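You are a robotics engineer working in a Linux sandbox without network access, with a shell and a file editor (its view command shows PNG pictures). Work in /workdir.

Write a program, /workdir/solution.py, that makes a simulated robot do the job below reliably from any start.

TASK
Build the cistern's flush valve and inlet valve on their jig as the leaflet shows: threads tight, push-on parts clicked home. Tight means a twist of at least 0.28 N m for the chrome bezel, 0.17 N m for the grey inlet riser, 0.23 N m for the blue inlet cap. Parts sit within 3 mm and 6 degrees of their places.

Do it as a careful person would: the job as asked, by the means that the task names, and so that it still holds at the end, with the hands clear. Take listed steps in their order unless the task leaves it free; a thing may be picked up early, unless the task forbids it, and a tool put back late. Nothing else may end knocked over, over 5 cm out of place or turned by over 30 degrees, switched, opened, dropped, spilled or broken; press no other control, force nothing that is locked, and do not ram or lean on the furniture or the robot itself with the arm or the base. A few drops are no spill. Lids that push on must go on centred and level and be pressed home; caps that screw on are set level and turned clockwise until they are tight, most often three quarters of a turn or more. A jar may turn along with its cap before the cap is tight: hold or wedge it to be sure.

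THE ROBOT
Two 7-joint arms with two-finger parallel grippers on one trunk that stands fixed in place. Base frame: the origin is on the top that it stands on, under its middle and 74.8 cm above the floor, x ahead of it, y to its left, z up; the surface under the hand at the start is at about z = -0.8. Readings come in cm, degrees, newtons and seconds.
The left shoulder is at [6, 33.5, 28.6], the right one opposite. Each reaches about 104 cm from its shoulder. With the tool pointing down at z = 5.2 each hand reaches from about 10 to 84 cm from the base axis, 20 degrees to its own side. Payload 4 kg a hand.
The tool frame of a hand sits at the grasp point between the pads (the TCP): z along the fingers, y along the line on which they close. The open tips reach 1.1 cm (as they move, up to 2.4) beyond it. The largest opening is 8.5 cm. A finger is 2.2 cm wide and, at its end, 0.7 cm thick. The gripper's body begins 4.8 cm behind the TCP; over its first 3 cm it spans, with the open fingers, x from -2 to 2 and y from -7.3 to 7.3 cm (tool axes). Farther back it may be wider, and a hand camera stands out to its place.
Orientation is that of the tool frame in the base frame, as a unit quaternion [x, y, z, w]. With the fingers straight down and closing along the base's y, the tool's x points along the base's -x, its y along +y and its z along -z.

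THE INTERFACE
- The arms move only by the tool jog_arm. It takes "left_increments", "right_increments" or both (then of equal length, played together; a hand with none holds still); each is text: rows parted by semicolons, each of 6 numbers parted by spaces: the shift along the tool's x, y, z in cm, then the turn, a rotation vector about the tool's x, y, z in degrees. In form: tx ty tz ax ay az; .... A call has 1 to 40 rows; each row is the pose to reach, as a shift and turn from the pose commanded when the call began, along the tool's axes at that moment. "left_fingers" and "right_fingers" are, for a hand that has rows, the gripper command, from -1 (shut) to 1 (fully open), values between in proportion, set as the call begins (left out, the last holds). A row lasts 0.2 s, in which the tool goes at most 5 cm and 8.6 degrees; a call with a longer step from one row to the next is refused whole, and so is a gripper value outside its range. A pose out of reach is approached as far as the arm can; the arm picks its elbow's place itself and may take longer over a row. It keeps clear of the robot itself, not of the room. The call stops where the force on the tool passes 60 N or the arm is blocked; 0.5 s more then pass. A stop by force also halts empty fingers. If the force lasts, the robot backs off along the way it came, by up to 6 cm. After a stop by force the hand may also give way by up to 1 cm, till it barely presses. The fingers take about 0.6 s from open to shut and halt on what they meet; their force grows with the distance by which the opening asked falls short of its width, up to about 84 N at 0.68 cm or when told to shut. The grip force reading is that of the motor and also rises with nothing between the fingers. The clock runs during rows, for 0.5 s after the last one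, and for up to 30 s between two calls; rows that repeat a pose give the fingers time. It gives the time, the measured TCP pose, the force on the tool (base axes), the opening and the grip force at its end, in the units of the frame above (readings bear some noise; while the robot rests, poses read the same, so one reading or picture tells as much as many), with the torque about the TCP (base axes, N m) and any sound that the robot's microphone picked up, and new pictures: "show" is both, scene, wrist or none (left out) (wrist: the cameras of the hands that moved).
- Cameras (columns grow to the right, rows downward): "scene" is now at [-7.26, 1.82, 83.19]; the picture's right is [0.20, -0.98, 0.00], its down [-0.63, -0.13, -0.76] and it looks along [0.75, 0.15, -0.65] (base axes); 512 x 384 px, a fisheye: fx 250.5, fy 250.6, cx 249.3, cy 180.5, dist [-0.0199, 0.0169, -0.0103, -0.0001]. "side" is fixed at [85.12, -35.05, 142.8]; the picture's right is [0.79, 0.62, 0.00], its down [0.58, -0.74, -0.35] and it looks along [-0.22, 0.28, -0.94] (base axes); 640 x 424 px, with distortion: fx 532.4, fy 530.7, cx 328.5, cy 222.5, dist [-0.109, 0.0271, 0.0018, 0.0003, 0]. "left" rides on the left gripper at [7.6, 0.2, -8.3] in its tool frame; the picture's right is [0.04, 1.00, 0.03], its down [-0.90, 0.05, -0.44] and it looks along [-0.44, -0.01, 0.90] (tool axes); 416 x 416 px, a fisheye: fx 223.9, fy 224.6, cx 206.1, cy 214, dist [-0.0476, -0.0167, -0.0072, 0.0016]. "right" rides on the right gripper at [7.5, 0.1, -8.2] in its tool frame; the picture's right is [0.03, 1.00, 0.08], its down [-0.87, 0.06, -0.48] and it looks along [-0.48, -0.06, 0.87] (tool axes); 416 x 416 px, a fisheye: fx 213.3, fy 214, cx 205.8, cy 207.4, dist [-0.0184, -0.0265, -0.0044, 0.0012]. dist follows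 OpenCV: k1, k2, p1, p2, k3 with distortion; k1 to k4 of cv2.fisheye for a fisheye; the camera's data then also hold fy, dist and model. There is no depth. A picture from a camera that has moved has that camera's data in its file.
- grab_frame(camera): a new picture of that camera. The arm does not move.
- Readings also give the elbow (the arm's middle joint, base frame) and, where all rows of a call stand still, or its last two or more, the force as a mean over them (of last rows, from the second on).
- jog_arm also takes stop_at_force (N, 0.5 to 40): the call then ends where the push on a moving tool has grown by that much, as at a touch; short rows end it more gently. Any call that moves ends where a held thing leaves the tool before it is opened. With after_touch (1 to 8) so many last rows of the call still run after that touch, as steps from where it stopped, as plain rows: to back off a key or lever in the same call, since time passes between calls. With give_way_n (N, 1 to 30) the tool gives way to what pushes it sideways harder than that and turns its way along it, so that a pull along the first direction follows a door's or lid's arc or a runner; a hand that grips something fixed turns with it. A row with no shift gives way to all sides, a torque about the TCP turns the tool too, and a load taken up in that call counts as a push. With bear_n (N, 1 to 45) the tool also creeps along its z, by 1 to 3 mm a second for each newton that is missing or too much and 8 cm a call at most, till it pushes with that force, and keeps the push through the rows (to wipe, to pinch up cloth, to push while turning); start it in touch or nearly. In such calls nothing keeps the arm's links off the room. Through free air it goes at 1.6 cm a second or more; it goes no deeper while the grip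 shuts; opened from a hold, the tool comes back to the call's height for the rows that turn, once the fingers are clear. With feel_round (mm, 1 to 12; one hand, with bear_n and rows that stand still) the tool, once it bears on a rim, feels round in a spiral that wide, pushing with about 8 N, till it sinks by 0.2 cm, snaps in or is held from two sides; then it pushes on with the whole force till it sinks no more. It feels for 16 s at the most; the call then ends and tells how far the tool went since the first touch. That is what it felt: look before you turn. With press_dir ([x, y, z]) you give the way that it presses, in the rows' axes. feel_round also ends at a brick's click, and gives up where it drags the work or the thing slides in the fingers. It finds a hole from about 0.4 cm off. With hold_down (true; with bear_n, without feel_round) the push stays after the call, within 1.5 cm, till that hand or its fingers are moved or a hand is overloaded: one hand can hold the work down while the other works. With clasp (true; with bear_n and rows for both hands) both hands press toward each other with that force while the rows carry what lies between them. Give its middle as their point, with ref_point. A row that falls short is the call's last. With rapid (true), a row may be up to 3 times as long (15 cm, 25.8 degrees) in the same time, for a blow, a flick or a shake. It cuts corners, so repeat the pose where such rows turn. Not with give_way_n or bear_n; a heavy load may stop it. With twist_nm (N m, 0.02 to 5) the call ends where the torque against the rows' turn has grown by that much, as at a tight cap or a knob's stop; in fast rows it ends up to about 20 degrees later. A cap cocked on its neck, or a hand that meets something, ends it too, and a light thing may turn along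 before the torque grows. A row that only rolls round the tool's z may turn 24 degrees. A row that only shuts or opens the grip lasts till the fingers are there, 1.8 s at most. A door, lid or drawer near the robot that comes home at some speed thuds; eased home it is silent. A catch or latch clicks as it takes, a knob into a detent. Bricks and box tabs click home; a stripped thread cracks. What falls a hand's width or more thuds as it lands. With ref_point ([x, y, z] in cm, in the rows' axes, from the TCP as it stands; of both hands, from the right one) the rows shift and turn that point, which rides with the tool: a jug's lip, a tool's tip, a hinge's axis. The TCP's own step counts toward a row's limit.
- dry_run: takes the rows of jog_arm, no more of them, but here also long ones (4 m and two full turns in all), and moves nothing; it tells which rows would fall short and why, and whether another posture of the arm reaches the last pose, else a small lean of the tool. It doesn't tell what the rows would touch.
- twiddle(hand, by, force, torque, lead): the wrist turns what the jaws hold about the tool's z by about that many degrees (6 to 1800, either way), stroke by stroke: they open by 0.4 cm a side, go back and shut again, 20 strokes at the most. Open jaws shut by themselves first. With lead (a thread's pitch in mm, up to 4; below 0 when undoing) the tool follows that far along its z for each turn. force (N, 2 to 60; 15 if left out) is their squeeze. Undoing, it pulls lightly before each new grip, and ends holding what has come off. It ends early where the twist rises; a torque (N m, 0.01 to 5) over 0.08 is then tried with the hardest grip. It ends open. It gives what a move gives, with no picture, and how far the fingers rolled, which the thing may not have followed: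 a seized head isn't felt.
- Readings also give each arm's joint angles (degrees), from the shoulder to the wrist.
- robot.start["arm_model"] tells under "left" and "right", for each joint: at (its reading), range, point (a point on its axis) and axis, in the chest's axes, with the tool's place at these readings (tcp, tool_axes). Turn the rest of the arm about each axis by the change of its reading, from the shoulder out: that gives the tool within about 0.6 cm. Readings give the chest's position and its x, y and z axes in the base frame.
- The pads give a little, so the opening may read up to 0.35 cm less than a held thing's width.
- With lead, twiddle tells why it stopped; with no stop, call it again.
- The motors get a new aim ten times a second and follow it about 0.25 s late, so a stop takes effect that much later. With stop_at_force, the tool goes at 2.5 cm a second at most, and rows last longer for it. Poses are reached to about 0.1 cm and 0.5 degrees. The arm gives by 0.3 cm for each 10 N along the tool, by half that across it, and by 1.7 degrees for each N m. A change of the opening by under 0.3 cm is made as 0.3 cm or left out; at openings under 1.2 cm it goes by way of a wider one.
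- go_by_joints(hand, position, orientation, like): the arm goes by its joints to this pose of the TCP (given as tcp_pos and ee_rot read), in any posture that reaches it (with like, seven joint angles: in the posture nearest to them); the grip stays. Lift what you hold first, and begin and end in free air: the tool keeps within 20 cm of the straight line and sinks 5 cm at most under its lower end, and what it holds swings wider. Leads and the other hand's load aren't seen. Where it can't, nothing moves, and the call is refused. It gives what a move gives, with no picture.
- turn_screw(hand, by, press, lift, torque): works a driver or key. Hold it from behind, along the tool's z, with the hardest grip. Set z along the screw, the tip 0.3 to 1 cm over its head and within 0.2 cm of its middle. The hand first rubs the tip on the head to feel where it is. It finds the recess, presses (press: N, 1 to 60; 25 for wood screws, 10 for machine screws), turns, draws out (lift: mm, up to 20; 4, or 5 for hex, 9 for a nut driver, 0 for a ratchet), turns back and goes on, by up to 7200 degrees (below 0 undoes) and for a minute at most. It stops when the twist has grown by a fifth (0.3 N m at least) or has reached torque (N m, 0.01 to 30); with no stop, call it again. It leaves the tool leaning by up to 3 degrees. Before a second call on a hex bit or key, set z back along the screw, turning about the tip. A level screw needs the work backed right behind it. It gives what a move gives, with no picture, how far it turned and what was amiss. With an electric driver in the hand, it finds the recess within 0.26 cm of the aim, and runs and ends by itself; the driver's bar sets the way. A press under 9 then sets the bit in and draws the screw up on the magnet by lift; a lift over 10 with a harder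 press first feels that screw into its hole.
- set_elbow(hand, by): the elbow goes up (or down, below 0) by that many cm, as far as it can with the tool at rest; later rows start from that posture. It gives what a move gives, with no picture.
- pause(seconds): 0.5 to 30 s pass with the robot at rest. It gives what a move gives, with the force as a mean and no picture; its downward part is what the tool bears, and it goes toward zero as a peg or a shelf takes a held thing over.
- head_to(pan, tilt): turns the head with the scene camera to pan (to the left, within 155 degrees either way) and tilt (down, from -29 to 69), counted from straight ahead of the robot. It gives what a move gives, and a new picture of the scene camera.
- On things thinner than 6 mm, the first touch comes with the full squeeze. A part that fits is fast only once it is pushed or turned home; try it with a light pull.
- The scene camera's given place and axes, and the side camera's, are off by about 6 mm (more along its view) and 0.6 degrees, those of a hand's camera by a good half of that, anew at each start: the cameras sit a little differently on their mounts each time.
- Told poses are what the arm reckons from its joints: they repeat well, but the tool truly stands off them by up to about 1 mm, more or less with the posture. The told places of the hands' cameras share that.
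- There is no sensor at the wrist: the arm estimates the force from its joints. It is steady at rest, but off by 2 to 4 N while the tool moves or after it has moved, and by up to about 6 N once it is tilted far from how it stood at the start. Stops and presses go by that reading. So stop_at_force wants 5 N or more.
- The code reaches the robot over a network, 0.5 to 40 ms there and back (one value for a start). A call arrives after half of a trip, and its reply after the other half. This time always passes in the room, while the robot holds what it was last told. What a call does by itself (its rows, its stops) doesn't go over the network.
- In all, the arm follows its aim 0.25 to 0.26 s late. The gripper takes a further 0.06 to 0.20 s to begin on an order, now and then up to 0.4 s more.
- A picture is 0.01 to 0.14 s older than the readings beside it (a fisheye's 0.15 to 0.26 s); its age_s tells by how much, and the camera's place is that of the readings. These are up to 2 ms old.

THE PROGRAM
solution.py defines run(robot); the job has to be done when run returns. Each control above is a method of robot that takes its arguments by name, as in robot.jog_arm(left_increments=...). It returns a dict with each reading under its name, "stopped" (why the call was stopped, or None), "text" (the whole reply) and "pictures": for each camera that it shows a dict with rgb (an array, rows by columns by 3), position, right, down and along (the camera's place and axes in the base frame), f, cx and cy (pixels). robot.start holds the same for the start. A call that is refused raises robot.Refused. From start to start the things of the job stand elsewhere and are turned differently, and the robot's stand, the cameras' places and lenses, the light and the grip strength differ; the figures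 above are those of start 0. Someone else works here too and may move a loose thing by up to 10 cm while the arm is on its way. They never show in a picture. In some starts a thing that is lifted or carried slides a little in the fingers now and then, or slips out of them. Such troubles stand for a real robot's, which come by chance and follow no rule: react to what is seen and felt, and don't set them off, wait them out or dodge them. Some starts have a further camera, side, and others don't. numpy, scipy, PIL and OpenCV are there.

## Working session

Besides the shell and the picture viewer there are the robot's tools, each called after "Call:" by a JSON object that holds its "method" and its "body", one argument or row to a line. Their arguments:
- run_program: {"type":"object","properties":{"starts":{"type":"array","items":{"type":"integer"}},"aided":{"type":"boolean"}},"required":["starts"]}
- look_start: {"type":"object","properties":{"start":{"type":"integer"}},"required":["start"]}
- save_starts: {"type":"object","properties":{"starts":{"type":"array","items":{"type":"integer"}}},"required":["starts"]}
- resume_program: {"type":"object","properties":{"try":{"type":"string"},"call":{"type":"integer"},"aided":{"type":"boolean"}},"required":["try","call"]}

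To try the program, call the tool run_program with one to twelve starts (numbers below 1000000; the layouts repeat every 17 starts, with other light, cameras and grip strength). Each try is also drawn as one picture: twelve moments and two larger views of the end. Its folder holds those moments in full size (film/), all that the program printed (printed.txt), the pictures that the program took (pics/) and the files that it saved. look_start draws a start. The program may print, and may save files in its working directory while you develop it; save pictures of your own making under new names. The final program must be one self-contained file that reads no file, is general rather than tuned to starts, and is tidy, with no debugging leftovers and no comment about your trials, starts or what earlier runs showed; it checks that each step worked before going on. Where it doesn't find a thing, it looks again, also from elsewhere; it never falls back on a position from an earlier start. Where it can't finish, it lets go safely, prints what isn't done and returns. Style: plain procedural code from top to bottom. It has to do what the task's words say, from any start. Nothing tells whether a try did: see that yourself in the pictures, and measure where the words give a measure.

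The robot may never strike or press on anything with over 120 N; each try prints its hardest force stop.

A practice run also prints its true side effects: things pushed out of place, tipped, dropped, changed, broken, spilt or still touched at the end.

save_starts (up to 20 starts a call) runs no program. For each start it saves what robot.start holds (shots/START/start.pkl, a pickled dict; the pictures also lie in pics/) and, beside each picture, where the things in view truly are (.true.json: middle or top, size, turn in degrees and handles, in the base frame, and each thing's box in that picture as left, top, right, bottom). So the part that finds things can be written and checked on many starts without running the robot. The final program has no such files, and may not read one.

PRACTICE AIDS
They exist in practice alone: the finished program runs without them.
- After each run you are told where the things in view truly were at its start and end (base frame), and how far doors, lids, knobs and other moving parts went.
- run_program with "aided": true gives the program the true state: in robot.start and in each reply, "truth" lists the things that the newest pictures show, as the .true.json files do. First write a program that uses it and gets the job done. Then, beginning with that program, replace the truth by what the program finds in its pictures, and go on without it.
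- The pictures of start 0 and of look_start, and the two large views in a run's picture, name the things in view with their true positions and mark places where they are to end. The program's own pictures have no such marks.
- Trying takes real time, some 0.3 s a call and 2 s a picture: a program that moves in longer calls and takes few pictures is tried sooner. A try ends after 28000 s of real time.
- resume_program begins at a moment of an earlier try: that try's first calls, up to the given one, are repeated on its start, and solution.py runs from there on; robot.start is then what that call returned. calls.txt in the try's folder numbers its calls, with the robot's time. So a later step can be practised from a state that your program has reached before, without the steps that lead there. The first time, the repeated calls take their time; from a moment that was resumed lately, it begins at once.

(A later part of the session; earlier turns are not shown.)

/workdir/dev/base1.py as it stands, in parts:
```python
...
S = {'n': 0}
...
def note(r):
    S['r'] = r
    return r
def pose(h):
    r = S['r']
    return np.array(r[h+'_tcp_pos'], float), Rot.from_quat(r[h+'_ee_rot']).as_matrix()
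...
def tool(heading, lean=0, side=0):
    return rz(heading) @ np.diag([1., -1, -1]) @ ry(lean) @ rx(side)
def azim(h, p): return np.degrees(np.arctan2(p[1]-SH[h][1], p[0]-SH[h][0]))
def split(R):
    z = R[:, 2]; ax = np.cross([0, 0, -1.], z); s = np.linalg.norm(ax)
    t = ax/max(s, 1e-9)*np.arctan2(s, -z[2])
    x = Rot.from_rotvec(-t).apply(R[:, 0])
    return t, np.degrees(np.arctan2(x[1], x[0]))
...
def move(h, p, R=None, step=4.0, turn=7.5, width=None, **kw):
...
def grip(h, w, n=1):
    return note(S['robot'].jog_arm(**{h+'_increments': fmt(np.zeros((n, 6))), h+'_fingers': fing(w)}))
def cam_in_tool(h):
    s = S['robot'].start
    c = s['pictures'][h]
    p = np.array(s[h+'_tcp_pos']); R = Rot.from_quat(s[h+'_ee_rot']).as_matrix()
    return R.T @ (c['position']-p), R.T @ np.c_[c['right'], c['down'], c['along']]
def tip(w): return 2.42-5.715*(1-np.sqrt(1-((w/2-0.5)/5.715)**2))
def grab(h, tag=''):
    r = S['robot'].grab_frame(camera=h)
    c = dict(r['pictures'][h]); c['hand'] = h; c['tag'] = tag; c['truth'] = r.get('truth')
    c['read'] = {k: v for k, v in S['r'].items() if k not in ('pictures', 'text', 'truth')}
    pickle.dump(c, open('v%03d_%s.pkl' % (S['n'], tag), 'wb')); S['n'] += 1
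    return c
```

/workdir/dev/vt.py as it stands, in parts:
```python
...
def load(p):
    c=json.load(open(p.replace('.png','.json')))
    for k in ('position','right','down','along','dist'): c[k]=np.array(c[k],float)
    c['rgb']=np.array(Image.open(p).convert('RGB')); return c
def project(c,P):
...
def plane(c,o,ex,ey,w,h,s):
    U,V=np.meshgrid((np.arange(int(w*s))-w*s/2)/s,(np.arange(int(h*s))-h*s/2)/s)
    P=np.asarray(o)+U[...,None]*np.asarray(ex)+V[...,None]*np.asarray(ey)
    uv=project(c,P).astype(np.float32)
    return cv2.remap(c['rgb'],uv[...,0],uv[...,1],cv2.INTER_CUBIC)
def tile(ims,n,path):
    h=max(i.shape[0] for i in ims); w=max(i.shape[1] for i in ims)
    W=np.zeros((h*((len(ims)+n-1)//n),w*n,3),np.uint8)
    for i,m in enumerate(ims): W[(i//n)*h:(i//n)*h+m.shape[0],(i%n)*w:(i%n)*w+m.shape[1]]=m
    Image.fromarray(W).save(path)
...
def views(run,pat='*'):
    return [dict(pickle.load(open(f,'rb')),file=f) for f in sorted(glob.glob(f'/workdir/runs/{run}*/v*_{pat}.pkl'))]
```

View /tmp/t.png

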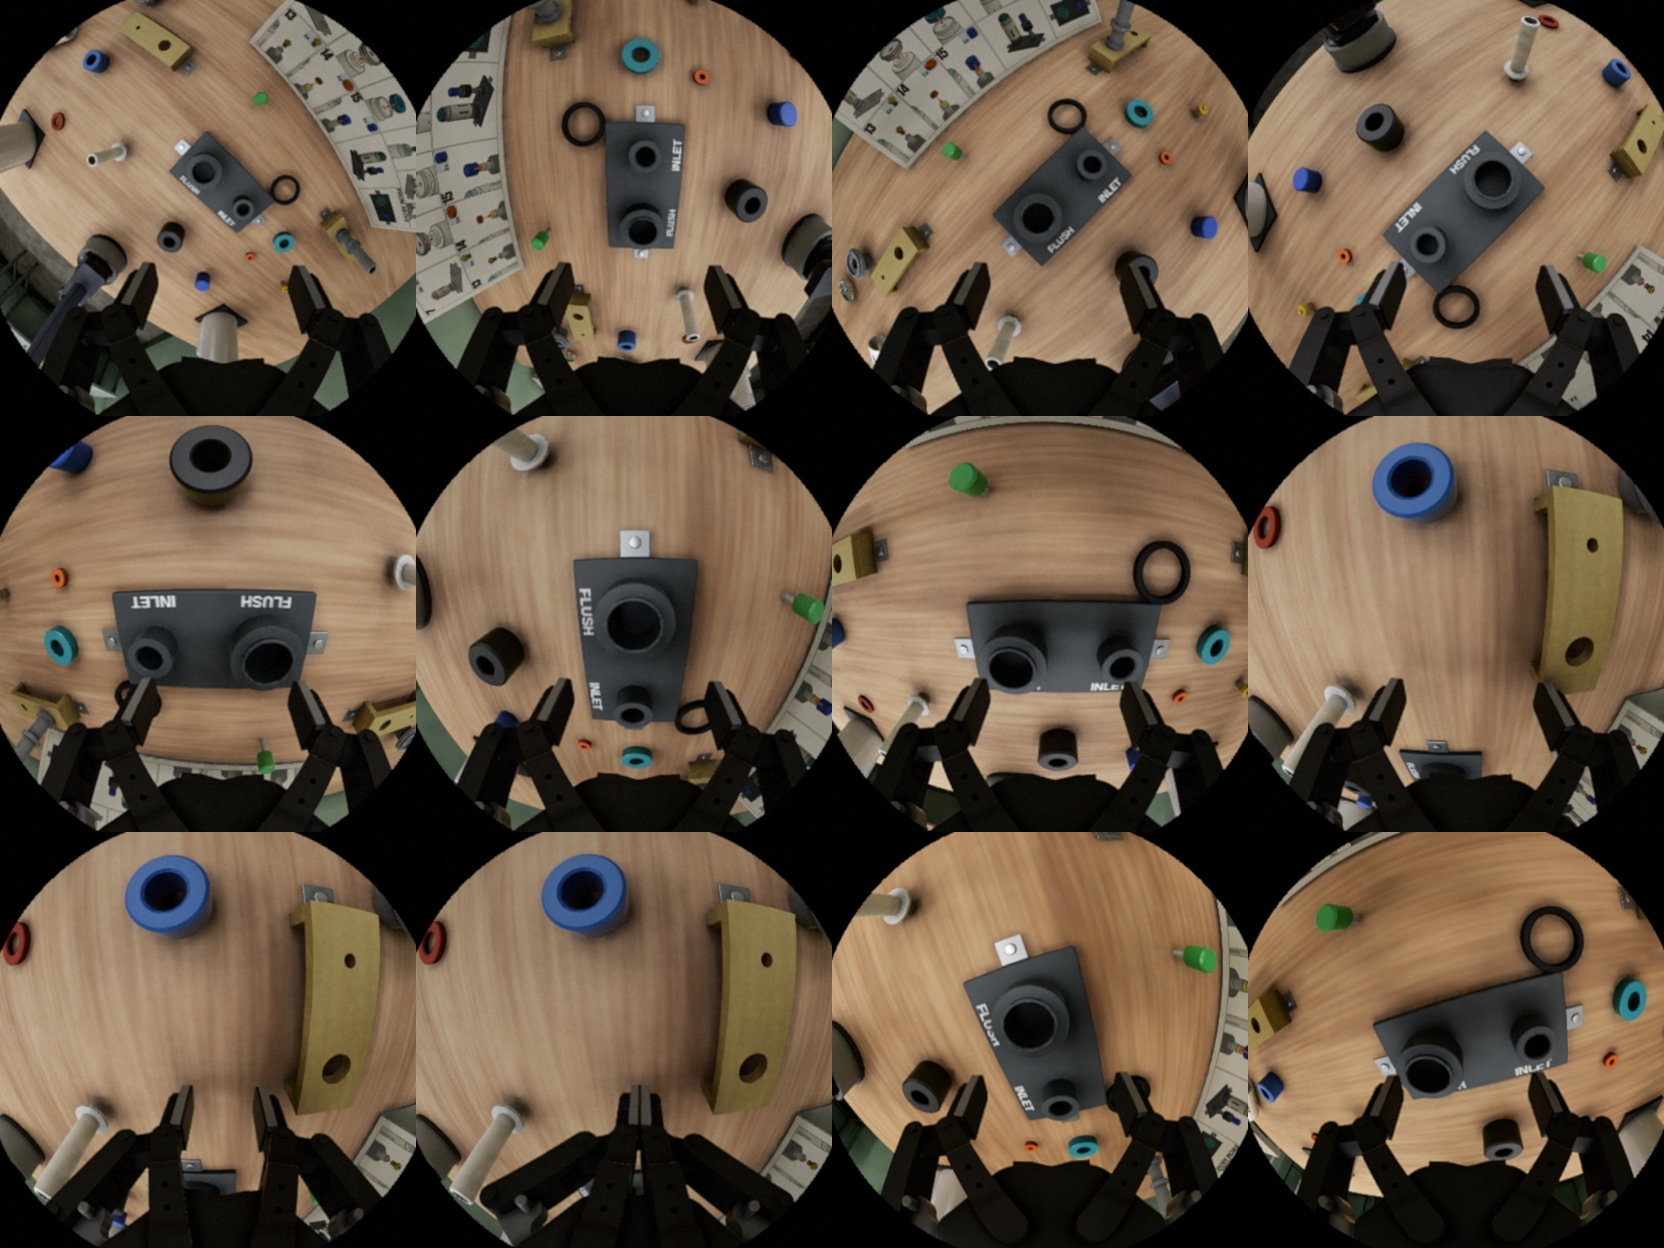

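```bash
cd /workdir && grep -m1 "stopped in row" runs/003_start1/printed.txt; cat > dev/e3.py <<'E'
def rest():
    return note(S['robot'].pause(seconds=0.5))
def run(robot):
    S['robot'] = robot; note(robot.start)
    T = {t['name']: t for t in robot.start['truth']}
    for h, sg in (('right', -1), ('left', 1)):
        move(h, [35, 35*sg, 33], tool(-sg*90))
    for h, sg in (('right', -1), ('left', 1)):
        c = np.array([31, -5., -0.8]); a = azim(h, c)
        for f, l, s, d in ((0, 0, 0, 25), (-135, 0, 0, 16), (-90, 25, 0, 16), (-45, 0, 20, 16), (0, -15, 0, 16), (45, 0, 0, 12), (90, 25, 0, 12), (135, 0, -20, 16)):
            R = tool(a+f, l, s)
            move(h, c-d*R[:, 2], R); p0, R0 = pose(h)
            rest(); p1, R1 = pose(h)
            if f in (-135, 90):
                rest(); p2, R2 = pose(h)
                print('settle', np.round(p1-p0, 2), np.round(p2-p1, 2), np.round(Rot.from_matrix(R0.T@R1).as_rotvec(degrees=True), 2), np.round(Rot.from_matrix(R1.T@R2).as_rotvec(degrees=True), 2))
            grab(h, 'cal')
        for f in (135, 45, -45):
            move(h, c+[0, 0, 11], tool(a+f)); move(h, c+[0, 0, 7]); rest(); grab(h, 'jig'); move(h, c+[0, 0, 11])
        move(h, c+[0, 0, 25])
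        move(h, [30, 30*sg, 33], tool(-sg*90))
    P = {'black base gasket': (5.2, 0.1, 0.25), 'red flush seal': (3.7, 0.1, 0.25), 'white overflow tube': (1.9, 8.3, .3), 'blue float': (3.9, 2.2, .3), 'green centre button': (1.9, 3.5, .3),
         'black float cup': (4.9, 2.5, .3), 'yellow inlet filter': (1.9, 1.9, .3), 'orange diaphragm': (1.9, 0.1, .3), 'grey valve seat': (5.4, 2.9, .3), 'white valve tower': (5.4, 1.5, .4),
         'chrome bezel': (5.0, 1.1, .3), 'teal ring button': (4.2, 0.4, .3), 'grey inlet riser': (1.9, 12.7, .3), 'blue inlet cap': (3.2, 1.9, .3)}
    for name, (w, zt, sq) in P.items():
        c = np.array(T[name]['centre']); tag = name.split()[0]+name.split()[-1]
        h, o, sg = ('left', 'right', 1) if c[1] > 0 else ('right', 'left', -1)
        f = -sg*90
        if 'tower' in name: f = -47
        if 'gasket' in name: f = -135
        if 'green' in name: f = 170
        if 'seat' in name or 'bezel' in name: f = 0
        if 'seal' in name: f = 0
        if 'cup' in name or 'cap' in name: f = 0
        z = -0.8+zt+tip(w)+0.05
        move(h, [c[0], c[1], 27], tool(f), width=w+1.5)
        move(h, [c[0], c[1], z+5]); rest(); grab(h, tag+'_above')
        move(h, [c[0], c[1], z], step=1.5); rest(); grab(h, tag+'_at')
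        r = grip(h, w-sq)
        print(name, 'width', r[h+'_width'], 'asked', w-sq, r[h+'_gripper_force'])
        move(h, [c[0], c[1], z+12], step=2); rest(); grab(h, tag+'_held')
        move(h, [c[0], c[1], 30])
        move(h, [30, 4*sg, 33], tool(0))
        cp, cR = cam_in_tool(o)
        mid = np.array([30, 4*sg, 33-z+c[2]])
        big = 'tower' in name or 'riser' in name or 'tube' in name
        for lean, el in ((90, 22), (90, 0), (110, -25)) if 'tower' not in name else ((90, 0),):
            R = tool(sg*90, lean)
            d = 17 if big else 15.5
            eye = mid+d*np.array([0, -sg*np.cos(np.radians(el)), np.sin(np.radians(el))])
            move(o, eye-R@cp, R); rest(); grab(o, tag+'_side')
        if 'tower' in name:
            move(o, eye-R@cp+[0, -2, 0], R)
            for ff in (-45, -90, 45, 90):
                move(h, [30, 4*sg, 33], tool(ff)); rest(); grab(o, tag+'_side')
        move(o, [30, -sg*20, 33], tool(sg*90, 45))
        move(h, [c[0], c[1], 30], tool(f))
        move(h, [c[0], c[1], z+8]); move(h, [c[0], c[1], z+0.03], step=1)
        grip(h, w+1.5)
        move(h, [c[0], c[1], 27])
        move(h, [30, 25*sg, 33], tool(-sg*90))
E
cat dev/base1.py dev/e3.py > solution.py
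```

```text
move right [33.  14.  -0.5] err [0.47 0.06 3.67] 0.93 stopped in row 7 (right hand): the force on the tool changed by as much as was asked; the commanded pose now lies on the row's line, as far along as the tool got [37.3, 57.5, -43.3, 85.1, 46.8, 55.3, -5.1] [-2.5, -1.1, 2.5]
```

Call:
{"method": "run_program", "body": {
  "starts": [1],
  "aided": true
}}

```text
start 1: the program ran to its end; ended at 669 s after 505 calls; force stops 0; side effects: none; picture: runs/005_start1/film.png
truly, at the start (base frame, cm): black base gasket middle [38.3, -13.7, -0.4]; red flush seal middle [16.2, 26.5, -0.4]; white overflow tube middle [21.9, 10.9, 4.1], turned -35.0 degrees; blue float middle [30.4, 25.8, 0.9], turned -93.0 degrees; green centre button middle [43.8, 1.0, 1.5], turned 151.0 degrees; black float cup middle [17.2, -6.6, 1.1], turned 90.0 degrees; yellow inlet filter middle [26.2, -32.0, 0.7], turned 76.0 degrees; orange diaphragm middle [25.0, -20.6, -0.4], turned 47.0 degrees; grey valve seat middle [45.3, 28.1, 1.3], turned -49.0 degrees; white valve tower middle [28.5, 41.2, 1.9], turned -47.0 degrees; chrome bezel middle [45.4, 39.2, 0.2], turned 86.0 degrees; teal ring button middle [32.1, -22.1, -0.1], turned 90.0 degrees; grey inlet riser middle [42.4, -27.4, 7.2], turned -86.0 degrees; blue inlet cap middle [13.8, -18.6, 0.7], turned 144.0 degrees; leaflet middle [60.0, -12.4, 12.9], turned -90.0 degrees
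truly, at the end (base frame, cm): black base gasket middle [38.3, -13.5, -0.4]; red flush seal middle [16.2, 26.5, -0.4]; white overflow tube middle [21.8, 10.9, 4.1], turned -36.0 degrees; blue float middle [29.9, 10.0, 1.2], turned 2.0 degrees; green centre button middle [43.7, 1.1, 1.5], turned 150.0 degrees; black float cup middle [17.2, -6.6, 1.1], turned 91.0 degrees; yellow inlet filter middle [26.1, -32.0, 0.7], turned 73.0 degrees; orange diaphragm middle [25.2, -20.6, -0.4], turned 48.0 degrees; grey valve seat middle [47.0, 3.2, 1.3], turned 96.0 degrees; white valve tower middle [28.5, 41.1, 1.9], turned 43.0 degrees; chrome bezel middle [46.8, 39.1, 0.2], turned 87.0 degrees; teal ring button middle [32.1, -22.1, -0.1], turned 90.0 degrees; grey inlet riser middle [42.4, -27.4, 7.2], turned -87.0 degrees; blue inlet cap middle [13.8, -18.6, 0.7], turned 144.0 degrees; leaflet middle [60.0, -12.4, 12.9], turned -90.0 degrees
.7, 39.5, 93.5, -13.8] [-0.8, -0.8, -3.0]
grey valve seat width 5.31 asked 5.1000000000000005 16.7
move left [45.3 28.1 30. ] err [-0.04  0.04 -0.04] 0.11 stopped in row 8 (left hand): the held thing left the tool; the commanded pose is now the measured one [-124.0, -46.5, -77.4, 91.8, 134.3, -97.7, -136.0] [-1.2, 0.1, 2.9]
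move left [45.3  28.1  12.13] err [-0.05  0.08 15.03] 0.0 stopped in row 1 (left hand): the held thing left the tool; the commanded pose is now the measured one [-124.2, -48.5, -78.8, 95.5, 132.5, -94.7, -134.2] [-1.7, 1.0, 1.3]
white valve tower width 5.35 asked 5.0 16.6
move left [30.  4. 33.] err [ 0.    0.03 -0.06] 34.22 None [-86.4, -58.7, -57.1, 90.8, 126.0, -117.5, -175.1] [-0.9, -1.0, 1.3]
move left [30.  4. 33.] err [ 0.04  0.18 -0.1 ] 78.75 None [-86.5, -58.7, -57.0, 91.1, 126.0, -117.4, -175.3] [-1.0, -2.1, 1.8]
chrome bezel width 5.02 asked 4.7 16.5
move left [45.4  39.2   2.44] err [ 0.03 -0.41  0.64] 1.36 stopped in row 8 (left hand): the held thing left the tool; the commanded pose is now the measured one [-149.1, -60.7, -108.1, 114.3, 111.0, -64.5, -106.0] [-1.1, -2.0, 4.4]
teal ring button width 4.22 asked 3.9000000000000004 16.0
grey inlet riser width 1.95 asked 1.5999999999999999 17.4
move left [29.93  0.42 13.68] err [0.04 0.32 0.67] 0.49 stopped in row 3 (left hand): the arm was blocked (forearm on something outside); the commanded pose is now the measured one [-28.5, 101.3, -34.1, 124.8, 108.5, -60.1, 26.7] [2.7, -3.5, -0.7]
move right [ 13.8  -18.6    8.46] err [-0.1  -0.08  6.52] 0.28 None [-84.5, -80.2, -31.1, 145.0, 147.5, -110.1, -113.6] [-0.8, -1.2, -1.3]
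move right [ 13.8  -18.6    3.46] err [-0.09 -0.08 11.56] 0.0 None [-84.5, -80.1, -31.1, 144.9, 147.5, -110.2, -113.6] [-0.8, -1.2, -1.4]
blue inlet cap width 2.87 asked 2.9000000000000004 0.0
move right [ 13.8 -18.6  30. ] err [ 0.   -0.02 -3.13] 0.0 None [-82.3, -68.8, -23.3, 127.4, 155.9, -117.4, -118.0] [-0.3, -1.1, -3.4]
move right [30. -4. 33.] err [-16.19 -14.62  -6.14] 0.43 None [-82.3, -68.7, -23.3, 127.5, 155.8, -117.4, -118.0] [-0.4, -1.1, -3.5]
move right [ 13.8 -18.6  30. ] err [ 0.01 -0.02 -3.14] 0.43 None [-82.3, -68.8, -23.3, 127.5, 155.8, -117.4, -118.0] [-0.4, -1.2, -3.4]
move right [ 13.8  -18.6   11.46] err [-0.01 -0.01  3.49] 0.0 None [-84.7, -80.4, -31.3, 144.9, 147.2, -110.4, -113.6] [-0.4, -1.4, -1.5]
move right [ 13.8  -18.6    3.49] err [ 0.   0.  11.5] 0.0 None [-84.6, -80.4, -31.2, 144.8, 147.3, -110.5, -113.6] [-0.4, -1.4, -1.5]
```

```bash
cd /workdir; head -22 runs/005_start1/printed.txt | cut -c1-220; python3 - <<'E'
import sys; sys.path.insert(0,'/workdir/dev')
from vt import *
V=views('005','*_side')
ims=[]
for c in V:
    h='left' if c['hand']=='right' else 'right'
    p=np.array(c['read'][h+'_tcp_pos'])
    big=any(k in c['tag'] for k in('tube','riser','tower'))
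    p=p-[0,0,6 if big and 'tower' not in c['tag'] else 2.5]
    d=p-c['position']; d/=np.linalg.norm(d); ex=np.cross(d,[0,0,1]); ex/=np.linalg.norm(ex); ey=np.cross(d,ex)
    w=16 if big else 8
    m=plane(c,p,ex,ey,w,w,210/w); m=(255*(m/255.)**0.7).astype(np.uint8); ims.append(m)
tile(ims,9,'/tmp/t.png')
E
```

```text
settle [-0.02  0.   -0.02] [0. 0. 0.] [-0.    0.   -0.16] [0. 0. 0.]
settle [-0.03  0.01  0.01] [ 0.    0.   -0.01] [ 0.15 -0.19  0.14] [0. 0. 0.]
settle [-0.01  0.   -0.01] [0. 0. 0.] [0. 0. 0.] [0. 0. 0.]
settle [-0.04 -0.02  0.03] [0.   0.01 0.  ] [0. 0. 0.] [0. 0. 0.]
black base gasket width 5.08 asked 4.95 6.8
move right [ 38.3  -13.7   13.37] err [ 0.04 -0.13 -0.58] 1.25 None [38.7, 23.3, 11.2, 115.4, -7.0, 41.8, -158.0] [-0.8, -0.3, -1.9]
move left [29.93  1.75 28.6 ] err [0.07 2.37 0.3 ] 7.52 None [-32.2, 38.8, -38.0, 143.7, -86.6, 60.0, 175.1] [1.1, -3.2, -1.1]
move left [29.93 -0.94 19.7 ] err [ 0.32  0.44 -0.13] 2.11 stopped in row 3 (left hand): the arm was blocked (upper arm on something outside); the commanded pose is now the measured one [-48.5, 123.9, -66.0, 131.6, -40.8
move right [ 38.3 -13.7   1.4] err [-0.03  0.08  0.56] 0.62 None [34.8, 37.5, 6.3, 120.0, -11.7, 23.2, -153.8] [-3.7, -1.5, 13.4]
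move right [ 38.3 -13.7  27. ] err [-0.38  0.22 -0.52] 1.22 None [43.7, 11.4, 15.2, 102.1, -3.4, 66.8, -162.5] [-0.8, -0.6, -1.7]
move left [16.2  26.5   6.61] err [ 0.02 -0.05 11.79] 0.16 None [-115.9, 18.6, -151.9, 144.9, 11.4, 52.2, -44.4] [-0.6, -1.3, 2.9]
move left [16.2  26.5   1.61] err [ 0.04 -0.08 16.62] 0.0 None [-103.7, 20.0, -144.5, 145.0, 15.0, 52.5, -51.8] [-0.7, -1.3, 2.7]
red flush seal width 3.43 asked 3.45 0.1
move left [16.2  26.5  13.61] err [ 0.07 -0.11  4.53] 0.0 None [-98.2, 20.6, -141.2, 145.0, 16.6, 52.5, -55.3] [-0.7, -0.6, 2.9]
move right [30.19 -1.94 28.87] err [ 0.05 -2.17  0.46] 8.15 None [13.0, 31.1, 23.1, 144.8, -83.4, 94.2, 175.4] [0.7, 1.1, -1.0]
move right [30.19 -3.06 23.06] err [ 0.   -1.04  6.13] 8.09 None [6.5, 30.7, 14.4, 144.6, -84.0, 89.7, 175.2] [-0.3, 1.9, -0.8]
move right [30.19  0.59 19.87] err [ 0.03 -4.56  9.24] 27.97 None [-3.1, 30.7, 1.3, 144.3, -85.1, 83.0, 174.9] [-0.7, 1.8, -1.3]
move left [16.2  26.5   9.61] err [ 0.07 -0.05  8.56] 0.16 None [-95.6, 21.3, -139.1, 144.8, 17.3, 53.1, -55.8] [-0.2, 0.5, 2.6]
move left [16.2  26.5   1.64] err [ 0.08 -0.09 16.43] 0.2 None [-87.2, 23.4, -135.0, 144.9, 20.2, 53.9, -62.2] [-0.6, 0.6, 1.8]
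white overflow tube width 1.82 asked 1.5999999999999999 16.9
move right [30.19 -0.77 15.39] err [ 0.89 -0.19  1.75] 1.61 stopped in row 3 (right hand): the arm was blocked (upper arm on something outside); the commanded pose is now the measured one [-50.9, 122.9, -60.9, 126.0, -30
blue float width 3.93 asked 3.6 15.3
```

View /tmp/t.png

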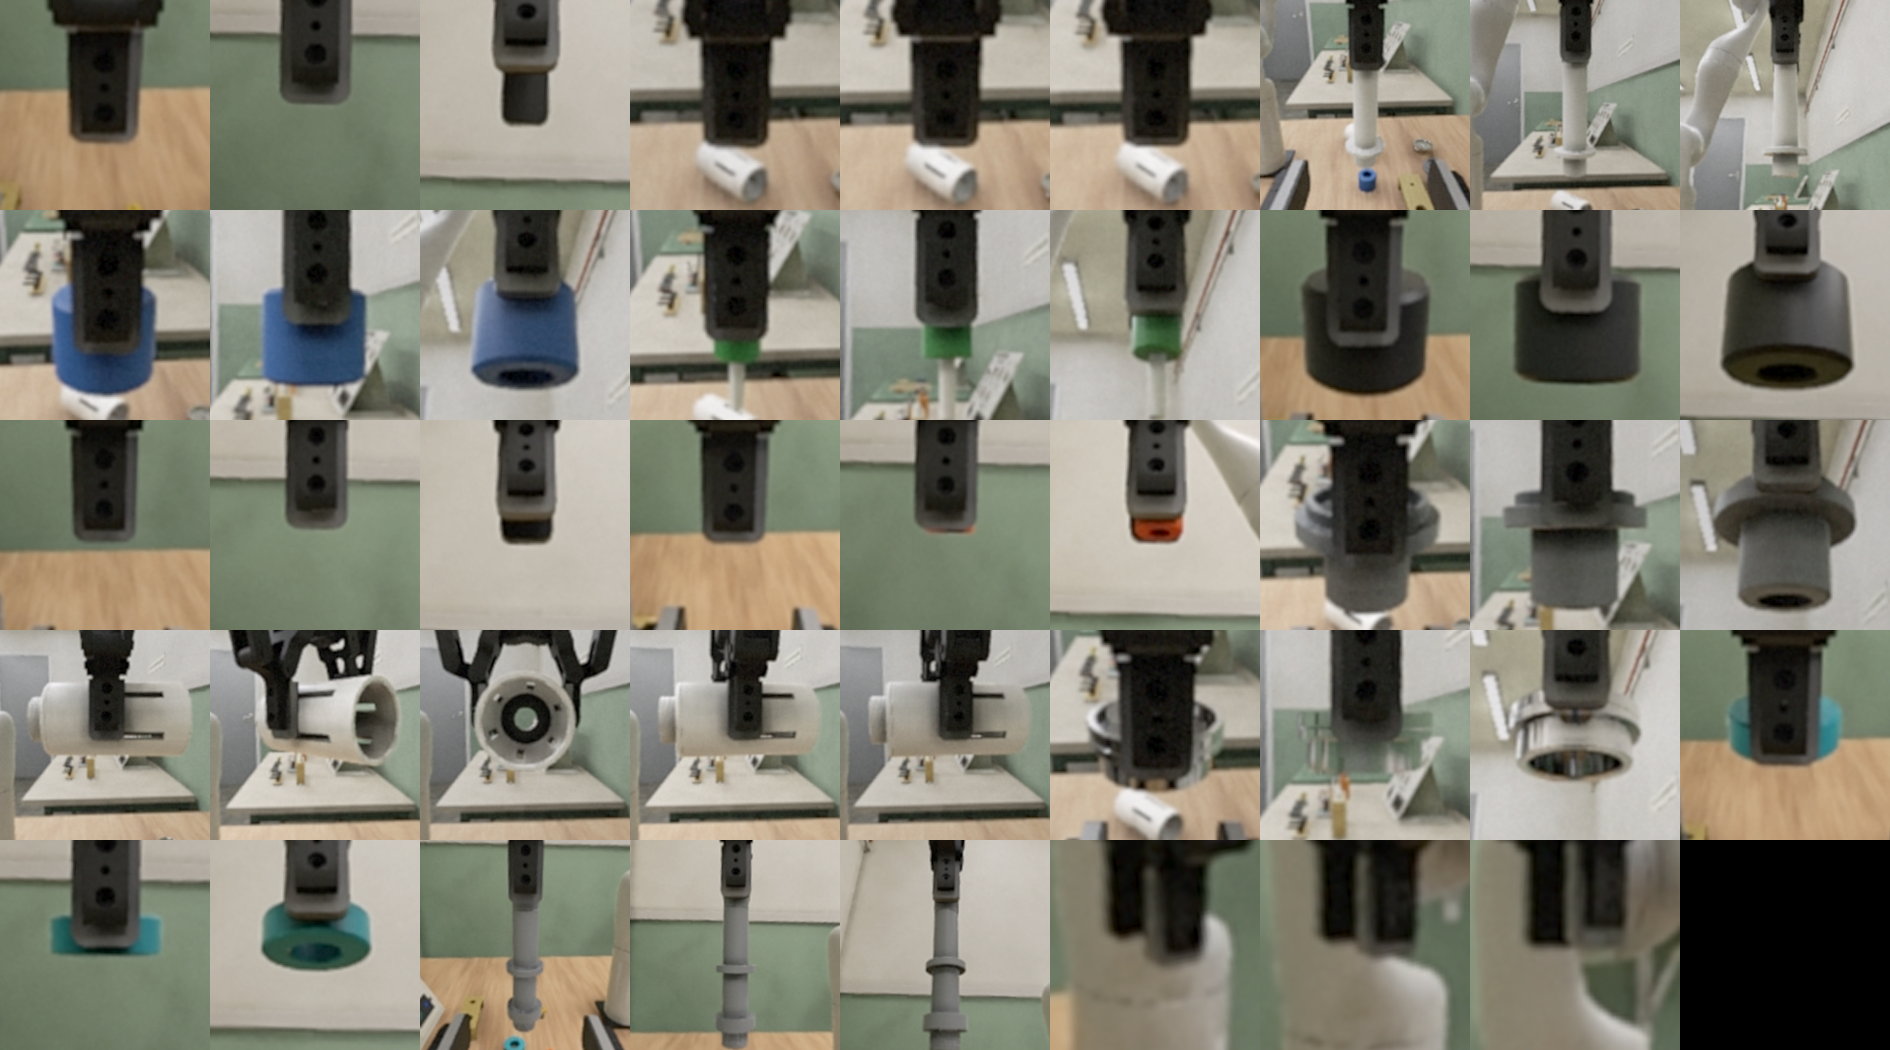

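```bash
cd /workdir && sed -n '22,50p' runs/005_start1/printed.txt | cut -c1-200; python3 - <<'E'
import sys; sys.path.insert(0,'/workdir/dev')
from vt import *
V=views('005','*_at')+views('005','*_held')
V.sort(key=lambda c:c['file'])
ims=[]
for c in V:
    if any(k in c['tag'] for k in ('redseal','bluecap')): continue
    m=c['rgb'][170:370,108:308]
    m=cv2.resize(m,None,fx=1.5,fy=1.5,interpolation=cv2.INTER_CUBIC)
    m=(255*(m/255.)**0.7).astype(np.uint8); ims.append(m)
tile(ims,6,'/tmp/t.png')
E
```

```text
blue float width 3.93 asked 3.6 15.3
move right [30.19  0.59 19.1 ] err [ 0.38 -0.5  -0.27] 2.36 stopped in row 3 (right hand): the arm was blocked (upper arm on something outside); the commanded pose is now the measured one [-49.6, 123.
move left [30.4 25.8 30. ] err [ -0.21 -16.55   2.29] 67.99 stopped in row 4 (left hand): the held thing left the tool; the commanded pose is now the measured one [-16.9, 18.1, -79.1, 97.5, 18.2, 79.4
green centre button width 1.88 asked 1.5999999999999999 16.3
move right [30.19  0.59 18.23] err [ 0.32 -0.94  0.07] 5.31 stopped in row 3 (right hand): the arm was blocked (upper arm on something outside); the commanded pose is now the measured one [-51.2, 123.
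black float cup width 4.85 asked 4.6000000000000005 17.0
move right [ 26.2  -32.     8.55] err [ 0.12 -0.04  0.56] 0.62 None [-52.5, 45.6, -86.1, 144.8, 62.5, 53.5, 8.8] [-2.1, -0.9, 0.1]
move right [ 26.2  -32.     3.55] err [0.3  0.01 4.95] 0.0 None [-51.2, 48.4, -86.1, 145.1, 65.1, 55.2, 5.8] [-1.1, -0.6, -0.6]
yellow inlet filter width 1.55 asked 1.5999999999999999 0.0
move right [ 26.2  -32.     3.58] err [0.19 0.01 5.42] 0.32 None [-52.5, 46.2, -86.5, 145.2, 63.6, 53.5, 7.5] [-0.8, -1.1, -1.6]
orange diaphragm width 1.75 asked 1.5999999999999999 7.9
move right [ 25.   -20.6   13.75] err [-0.27 -0.27 -0.02] 0.49 None [-23.7, 58.4, -106.9, 137.9, 56.9, 77.3, -25.2] [-1.6, -1.4, -2.4]
move right [ 25.  -20.6  27. ] err [-0.27 -0.19 -0.07] 0.46 None [-31.4, 50.9, -125.3, 120.7, 39.5, 93.5, -13.8] [-0.8, -0.8, -3.0]
grey valve seat width 5.31 asked 5.1000000000000005 16.7
move left [45.3 28.1 30. ] err [-0.04  0.04 -0.04] 0.11 stopped in row 8 (left hand): the held thing left the tool; the commanded pose is now the measured one [-124.0, -46.5, -77.4, 91.8, 134.3, -97.7
move left [45.3  28.1  12.13] err [-0.05  0.08 15.03] 0.0 stopped in row 1 (left hand): the held thing left the tool; the commanded pose is now the measured one [-124.2, -48.5, -78.8, 95.5, 132.5, -94
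white valve tower width 5.35 asked 5.0 16.6
move left [30.  4. 33.] err [ 0.    0.03 -0.06] 34.22 None [-86.4, -58.7, -57.1, 90.8, 126.0, -117.5, -175.1] [-0.9, -1.0, 1.3]
move left [30.  4. 33.] err [ 0.04  0.18 -0.1 ] 78.75 None [-86.5, -58.7, -57.0, 91.1, 126.0, -117.4, -175.3] [-1.0, -2.1, 1.8]
chrome bezel width 5.02 asked 4.7 16.5
move left [45.4  39.2   2.44] err [ 0.03 -0.41  0.64] 1.36 stopped in row 8 (left hand): the held thing left the tool; the commanded pose is now the measured one [-149.1, -60.7, -108.1, 114.3, 111.0, 
teal ring button width 4.22 asked 3.9000000000000004 16.0
grey inlet riser width 1.95 asked 1.5999999999999999 17.4
move left [29.93  0.42 13.68] err [0.04 0.32 0.67] 0.49 stopped in row 3 (left hand): the arm was blocked (forearm on something outside); the commanded pose is now the measured one [-28.5, 101.3, -34.
move right [ 13.8  -18.6    8.46] err [-0.1  -0.08  6.52] 0.28 None [-84.5, -80.2, -31.1, 145.0, 147.5, -110.1, -113.6] [-0.8, -1.2, -1.3]
move right [ 13.8  -18.6    3.46] err [-0.09 -0.08 11.56] 0.0 None [-84.5, -80.1, -31.1, 144.9, 147.5, -110.2, -113.6] [-0.8, -1.2, -1.4]
blue inlet cap width 2.87 asked 2.9000000000000004 0.0
move right [ 13.8 -18.6  30. ] err [ 0.   -0.02 -3.13] 0.0 None [-82.3, -68.8, -23.3, 127.4, 155.9, -117.4, -118.0] [-0.3, -1.1, -3.4]
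move right [30. -4. 33.] err [-16.19 -14.62  -6.14] 0.43 None [-82.3, -68.7, -23.3, 127.5, 155.8, -117.4, -118.0] [-0.4, -1.1, -3.5]
```

View /tmp/t.png

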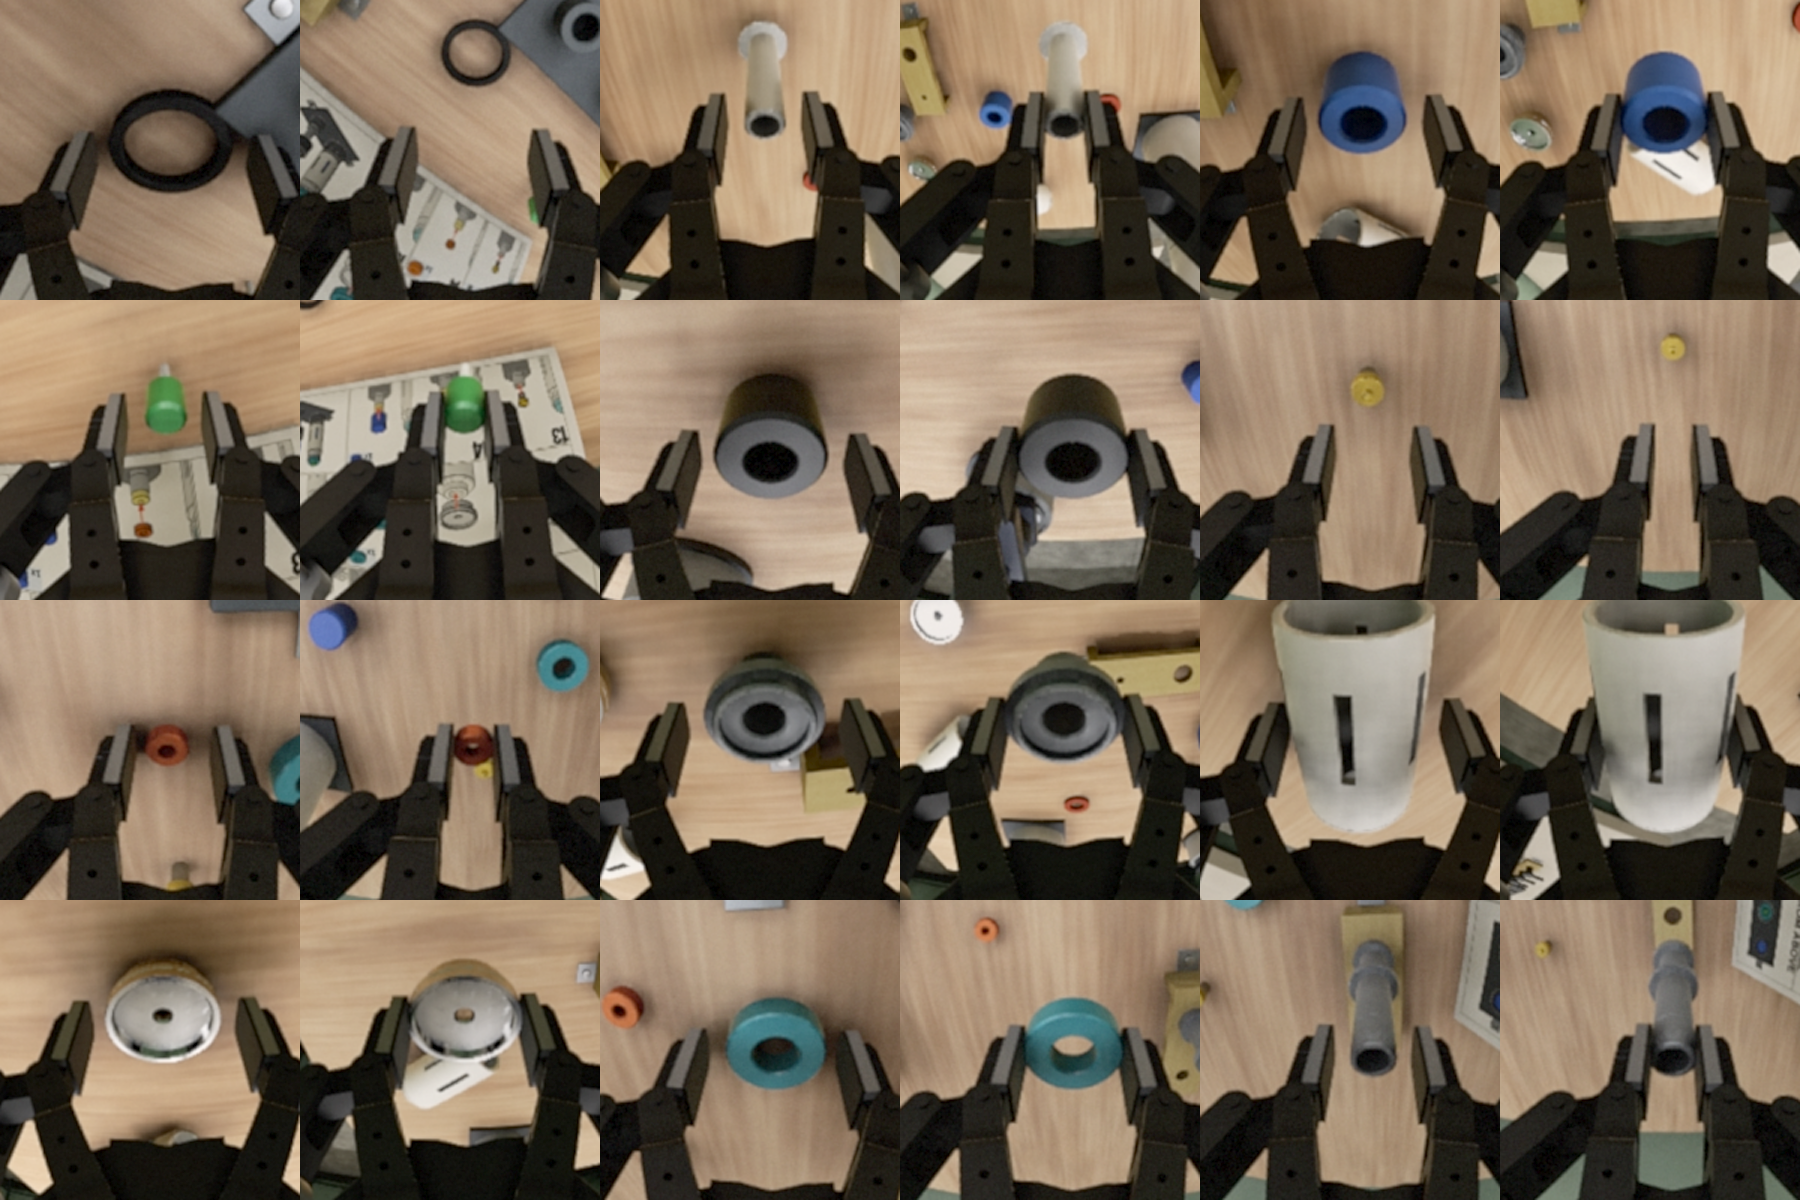

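```bash
cd /workdir && cat > dev/cal_t.py <<'E'
import sys; sys.path.insert(0,'/workdir/dev')
from vt import *
from scipy.spatial.transform import Rotation as Rot
import time
def corrected(c,m):
    A=np.c_[c['right'],c['down'],c['along']]
    d=dict(c); d['position']=c['position']+A@m[:3]
    B=A@Rot.from_rotvec(m[3:6],degrees=True).as_matrix()
    d['right'],d['down'],d['along']=B.T
    return d
def wood_mask(c):
    L=np.log(cv2.GaussianBlur(c['rgb'].astype(np.float32),(0,0),0.8)+6)
    ch=np.stack([L[...,0]-L[...,1],L[...,1]-L[...,2]],-1); g=L.mean(-1)
    yy,xx=np.mgrid[:416,:416]; ok=np.hypot(xx-c['cx'],yy-c['cy'])<1.05*c['f']
    s=ok&(g>4.4)&(ch.sum(-1)>0.2)
    m=np.median(ch[s],0); gm=np.median(g[s])
    w=ok&(np.linalg.norm(ch-m,axis=-1)<0.17)&(abs(g-gm)<0.4)
    return cv2.erode(w.astype(np.uint8),np.ones((7,7),np.uint8)).astype(np.float32)
def calibrate(V,x=None,verbose=True):
    x=np.r_[np.zeros(6),-0.3] if x is None else x.copy()
    G=[np.log(c['rgb'].astype(np.float32).mean(-1)+6) for c in V]; M=[wood_mask(c) for c in V]
    mid=np.mean([c['position']-c['along']*c['position'][2]/c['along'][2] for c in V],0)
    for cell,its in ((0.8,6),(0.4,6),(0.2,5),(0.1,4)):
        ext=min(30,cell*200)
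        a=np.arange(-ext,ext,cell); X,Y=np.meshgrid(a+mid[0],a+mid[1])
        for it in range(its):
            P=np.stack([X,Y,np.full_like(X,x[6])],-1)
            F,W,J=[],[],[]
            for c,g,m in zip(V,G,M):
                d=corrected(c,x); uv=project(d,P).astype(np.float32)
                D=P-d['position']; dist=np.linalg.norm(D,axis=-1)
                px=cell*c['f']/np.median(dist)
                f=cv2.remap(cv2.GaussianBlur(g*m,(0,0),0.4*px+0.01)/(cv2.GaussianBlur(m,(0,0),0.4*px+0.01)+1e-6) if px>1.5 else g,uv[...,0],uv[...,1],cv2.INTER_LINEAR)
                w=(cv2.remap(m,uv[...,0],uv[...,1],cv2.INTER_LINEAR)>0.99).astype(np.float32)
                bl=lambda s:cv2.GaussianBlur(f*w,(0,0),s)/(cv2.GaussianBlur(w,(0,0),s)+1e-6)
                b=bl(1.0)-bl(3.0)
                w=cv2.erode(w,np.ones((3,3),np.uint8))*(dist*dist/-D[...,2]/c['f']<3*cell)
                F.append(b); W.append(w); J.append((D,np.c_[d['right'],d['down'],d['along']]))
            F=np.array(F); W=np.array(W)
            mean=(F*W).sum(0)/(W.sum(0)+1e-6); W=W*(W.sum(0)>=2)
            s=1.5*np.median(abs(F-mean)[W>0]); W=W/(1+((F-mean)/(2.5*s))**2)
            mean=(F*W).sum(0)/(W.sum(0)+1e-6)
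            gy,gx=np.gradient(mean,cell)
            Js=[]
            for D,A in J:
                q=np.stack([gx,gy,-(gx*D[...,0]+gy*D[...,1])/D[...,2]],-1)
                Js.append(np.concatenate([-q@A,-np.radians(np.cross(D,q)@A),q[...,2:]],-1).astype(np.float32))
            Js=np.array(Js); Js-=(Js*W[...,None]).sum(0)/(W.sum(0)[...,None]+1e-6)
            k=W>0; A=Js[k].astype(float); r=(F-mean)[k]; w=W[k]
            H=(A*w[:,None]).T@A/s**2/12; pr=np.diag(1/np.array([.3,.3,.4,.35,.35,.35,1])**2)
            dx=-np.linalg.solve(H+pr,(A*w[:,None]).T@r/s**2/12+pr@(x-np.r_[np.zeros(6),-0.4]))
            x+=1.3*dx
        if verbose: print(cell,np.round(x,3),'s',round(s,4),'sig',round(1.5*np.median(abs(F)[W>0]),4),np.round(np.sqrt(np.diag(np.linalg.inv(H+pr))),3),np.round(abs(dx).max(),3))
    return x
if __name__=='__main__':
    V=views('005','cal')+views('005','jig'); out={}
    for h in ('right','left'):
        U=[c for c in V if c['hand']==h]; t=time.time()
        out[h]=calibrate(U); print(time.time()-t)
        print('half',np.round(calibrate(U[::2],verbose=False),3),np.round(calibrate(U[1::2],verbose=False),3))
    pickle.dump(out,open('/workdir/dev/cal005.pkl','wb'))
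E
python3 dev/cal_t.py
```

```text
0.8 [-0.034 -0.484 -0.145 -0.068  0.128  0.142 -0.818] s 0.0062 sig 0.0252 [0.045 0.043 0.096 0.071 0.084 0.155 0.059] 0.004
0.4 [ 0.031 -0.446 -0.155 -0.037  0.061  0.192 -0.789] s 0.005 sig 0.019 [0.011 0.011 0.024 0.017 0.021 0.042 0.016] 0.002
0.2 [ 0.058 -0.455 -0.116 -0.045  0.036  0.22  -0.817] s 0.0048 sig 0.0155 [0.003 0.003 0.007 0.005 0.007 0.013 0.005] 0.0
0.1 [ 0.069 -0.451 -0.109 -0.036  0.003  0.303 -0.819] s 0.0049 sig 0.012 [0.002 0.002 0.004 0.003 0.005 0.011 0.003] 0.0
2.2455036640167236
half [ 0.061 -0.426 -0.187  0.003  0.004  0.222 -0.8  ] [ 0.078 -0.452 -0.01  -0.058  0.014  0.179 -0.8  ]
0.8 [ 0.054 -0.075 -0.139 -0.004  0.091 -0.15  -0.743] s 0.0073 sig 0.0232 [0.055 0.054 0.107 0.082 0.116 0.196 0.061] 0.003
0.4 [ 0.093 -0.134 -0.052 -0.093  0.165 -0.408 -0.85 ] s 0.0048 sig 0.0181 [0.011 0.011 0.022 0.017 0.027 0.048 0.012] 0.002
0.2 [ 0.104 -0.129 -0.078 -0.111  0.181 -0.461 -0.829] s 0.0039 sig 0.0148 [0.003 0.003 0.005 0.004 0.007 0.013 0.003] 0.0
0.1 [ 0.095 -0.133 -0.125 -0.135  0.18  -0.38  -0.822] s 0.0036 sig 0.0113 [0.002 0.002 0.003 0.003 0.005 0.009 0.001] 0.0
2.188910484313965
half [ 0.089 -0.102 -0.119 -0.089  0.197 -0.392 -0.812] [ 0.085 -0.152 -0.086 -0.147  0.252 -0.602 -0.842]
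```

```bash
cd /workdir && cat >> dev/vt.py <<'E'
def truth0(i):
    T={}
    for f in glob.glob(f'/workdir/shots/{i}/pics/*.true.json'):
        for t in json.load(open(f))['things']: T[t['name']]=t
    return T
def gam(m,g=0.7): return (255*(m/255.)**g).astype(np.uint8)
E
cat > /tmp/a.py <<'E'
import sys; sys.path.insert(0,'/workdir/dev')
from cal_t import *
A=[truth0(i) for i in range(17)]
names=[n for n in A[0] if 'size' in A[0][n] and n!='leaflet']
Z=np.array([[v for n in names for v in T[n]['size'][1:]] for T in A])
s=Z@Z.mean(0)/(Z.mean(0)**2).sum()
s=s/((s.max()+s.min())/2)
print(np.round(s,3))
for n,v in zip(names,(Z/s[:,None]).mean(0).reshape(-1,2)): print(n,np.round(v,3))
cal=pickle.load(open('dev/cal005.pkl','rb'))
ims=[]
for tag,k,offs in (('whitetube',1,(8.5,)),('greenbutton',1,(4,)),('greyseat',1,(3.2,)),('chromebezel',1,(2.5,)),('greyriser',1,(6,11))):
  for off in offs:
    c=views('005',tag+'_side')[k]; c=corrected(c,cal[c['hand']])
    h='left' if c['hand']=='right' else 'right'
    p=np.array(c['read'][h+'_tcp_pos'])-[0,0,off]
    d=p-c['position']; d[2]=0; d/=np.linalg.norm(d); ex=np.cross(d,[0,0,1]); ey=np.array([0,0,-1.])
    m=gam(plane(c,p,ex*s[1],ey*s[1],7,7,60)).copy()
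    for a in range(0,420,30):
        for b in range(0,420,30): cv2.circle(m,(a,b),1,(255,0,0) if (a-210)%60==0 and (b-210)%60==0 else (0,0,255),-1)
    ims.append(m)
for tag,kind,zz in (('greyseat','above',3.0),('chromebezel','above',1.0),('yellowfilter','at',2),('redseal','at',-0.2),('blackgasket','at',-0.2),('greyriser','above',4)):
    c=views('005',tag+'_'+kind)[0]; c=corrected(c,cal[c['hand']])
    t=[t for n,t in A[1].items() if n.split()[0]+n.split()[-1]==tag][0]
    p=np.r_[t['centre'][:2],zz]; d=p-c['position']; d/=np.linalg.norm(d); ex=np.cross(d,[0,0,1]); ex/=np.linalg.norm(ex); ey=np.cross(d,ex)
    ims.append(gam(plane(c,p,ex*s[1],ey*s[1],7,7,60)))
tile(ims,4,'/tmp/t.png')
E
python3 /tmp/a.py
```

```text
[1.005 0.966 1.03  1.026 1.03  1.012 1.035 0.986 0.987 0.984 0.965 1.035
 0.973 0.979 1.017 1.021 0.992]
white overflow tube [ 3.285 10.044]
blue float [4.054 3.479]
green centre button [1.942 4.84 ]
black float cup [5.034 3.86 ]
yellow inlet filter [1.942 3.186]
orange diaphragm [1.942 0.88 ]
grey valve seat [5.597 4.253]
white valve tower [ 5.597 11.2  ]
chrome bezel [5.21 2.13]
teal ring button [4.371 1.449]
grey inlet riser [ 3.098 12.749]
blue inlet cap [3.285 3.186]
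```

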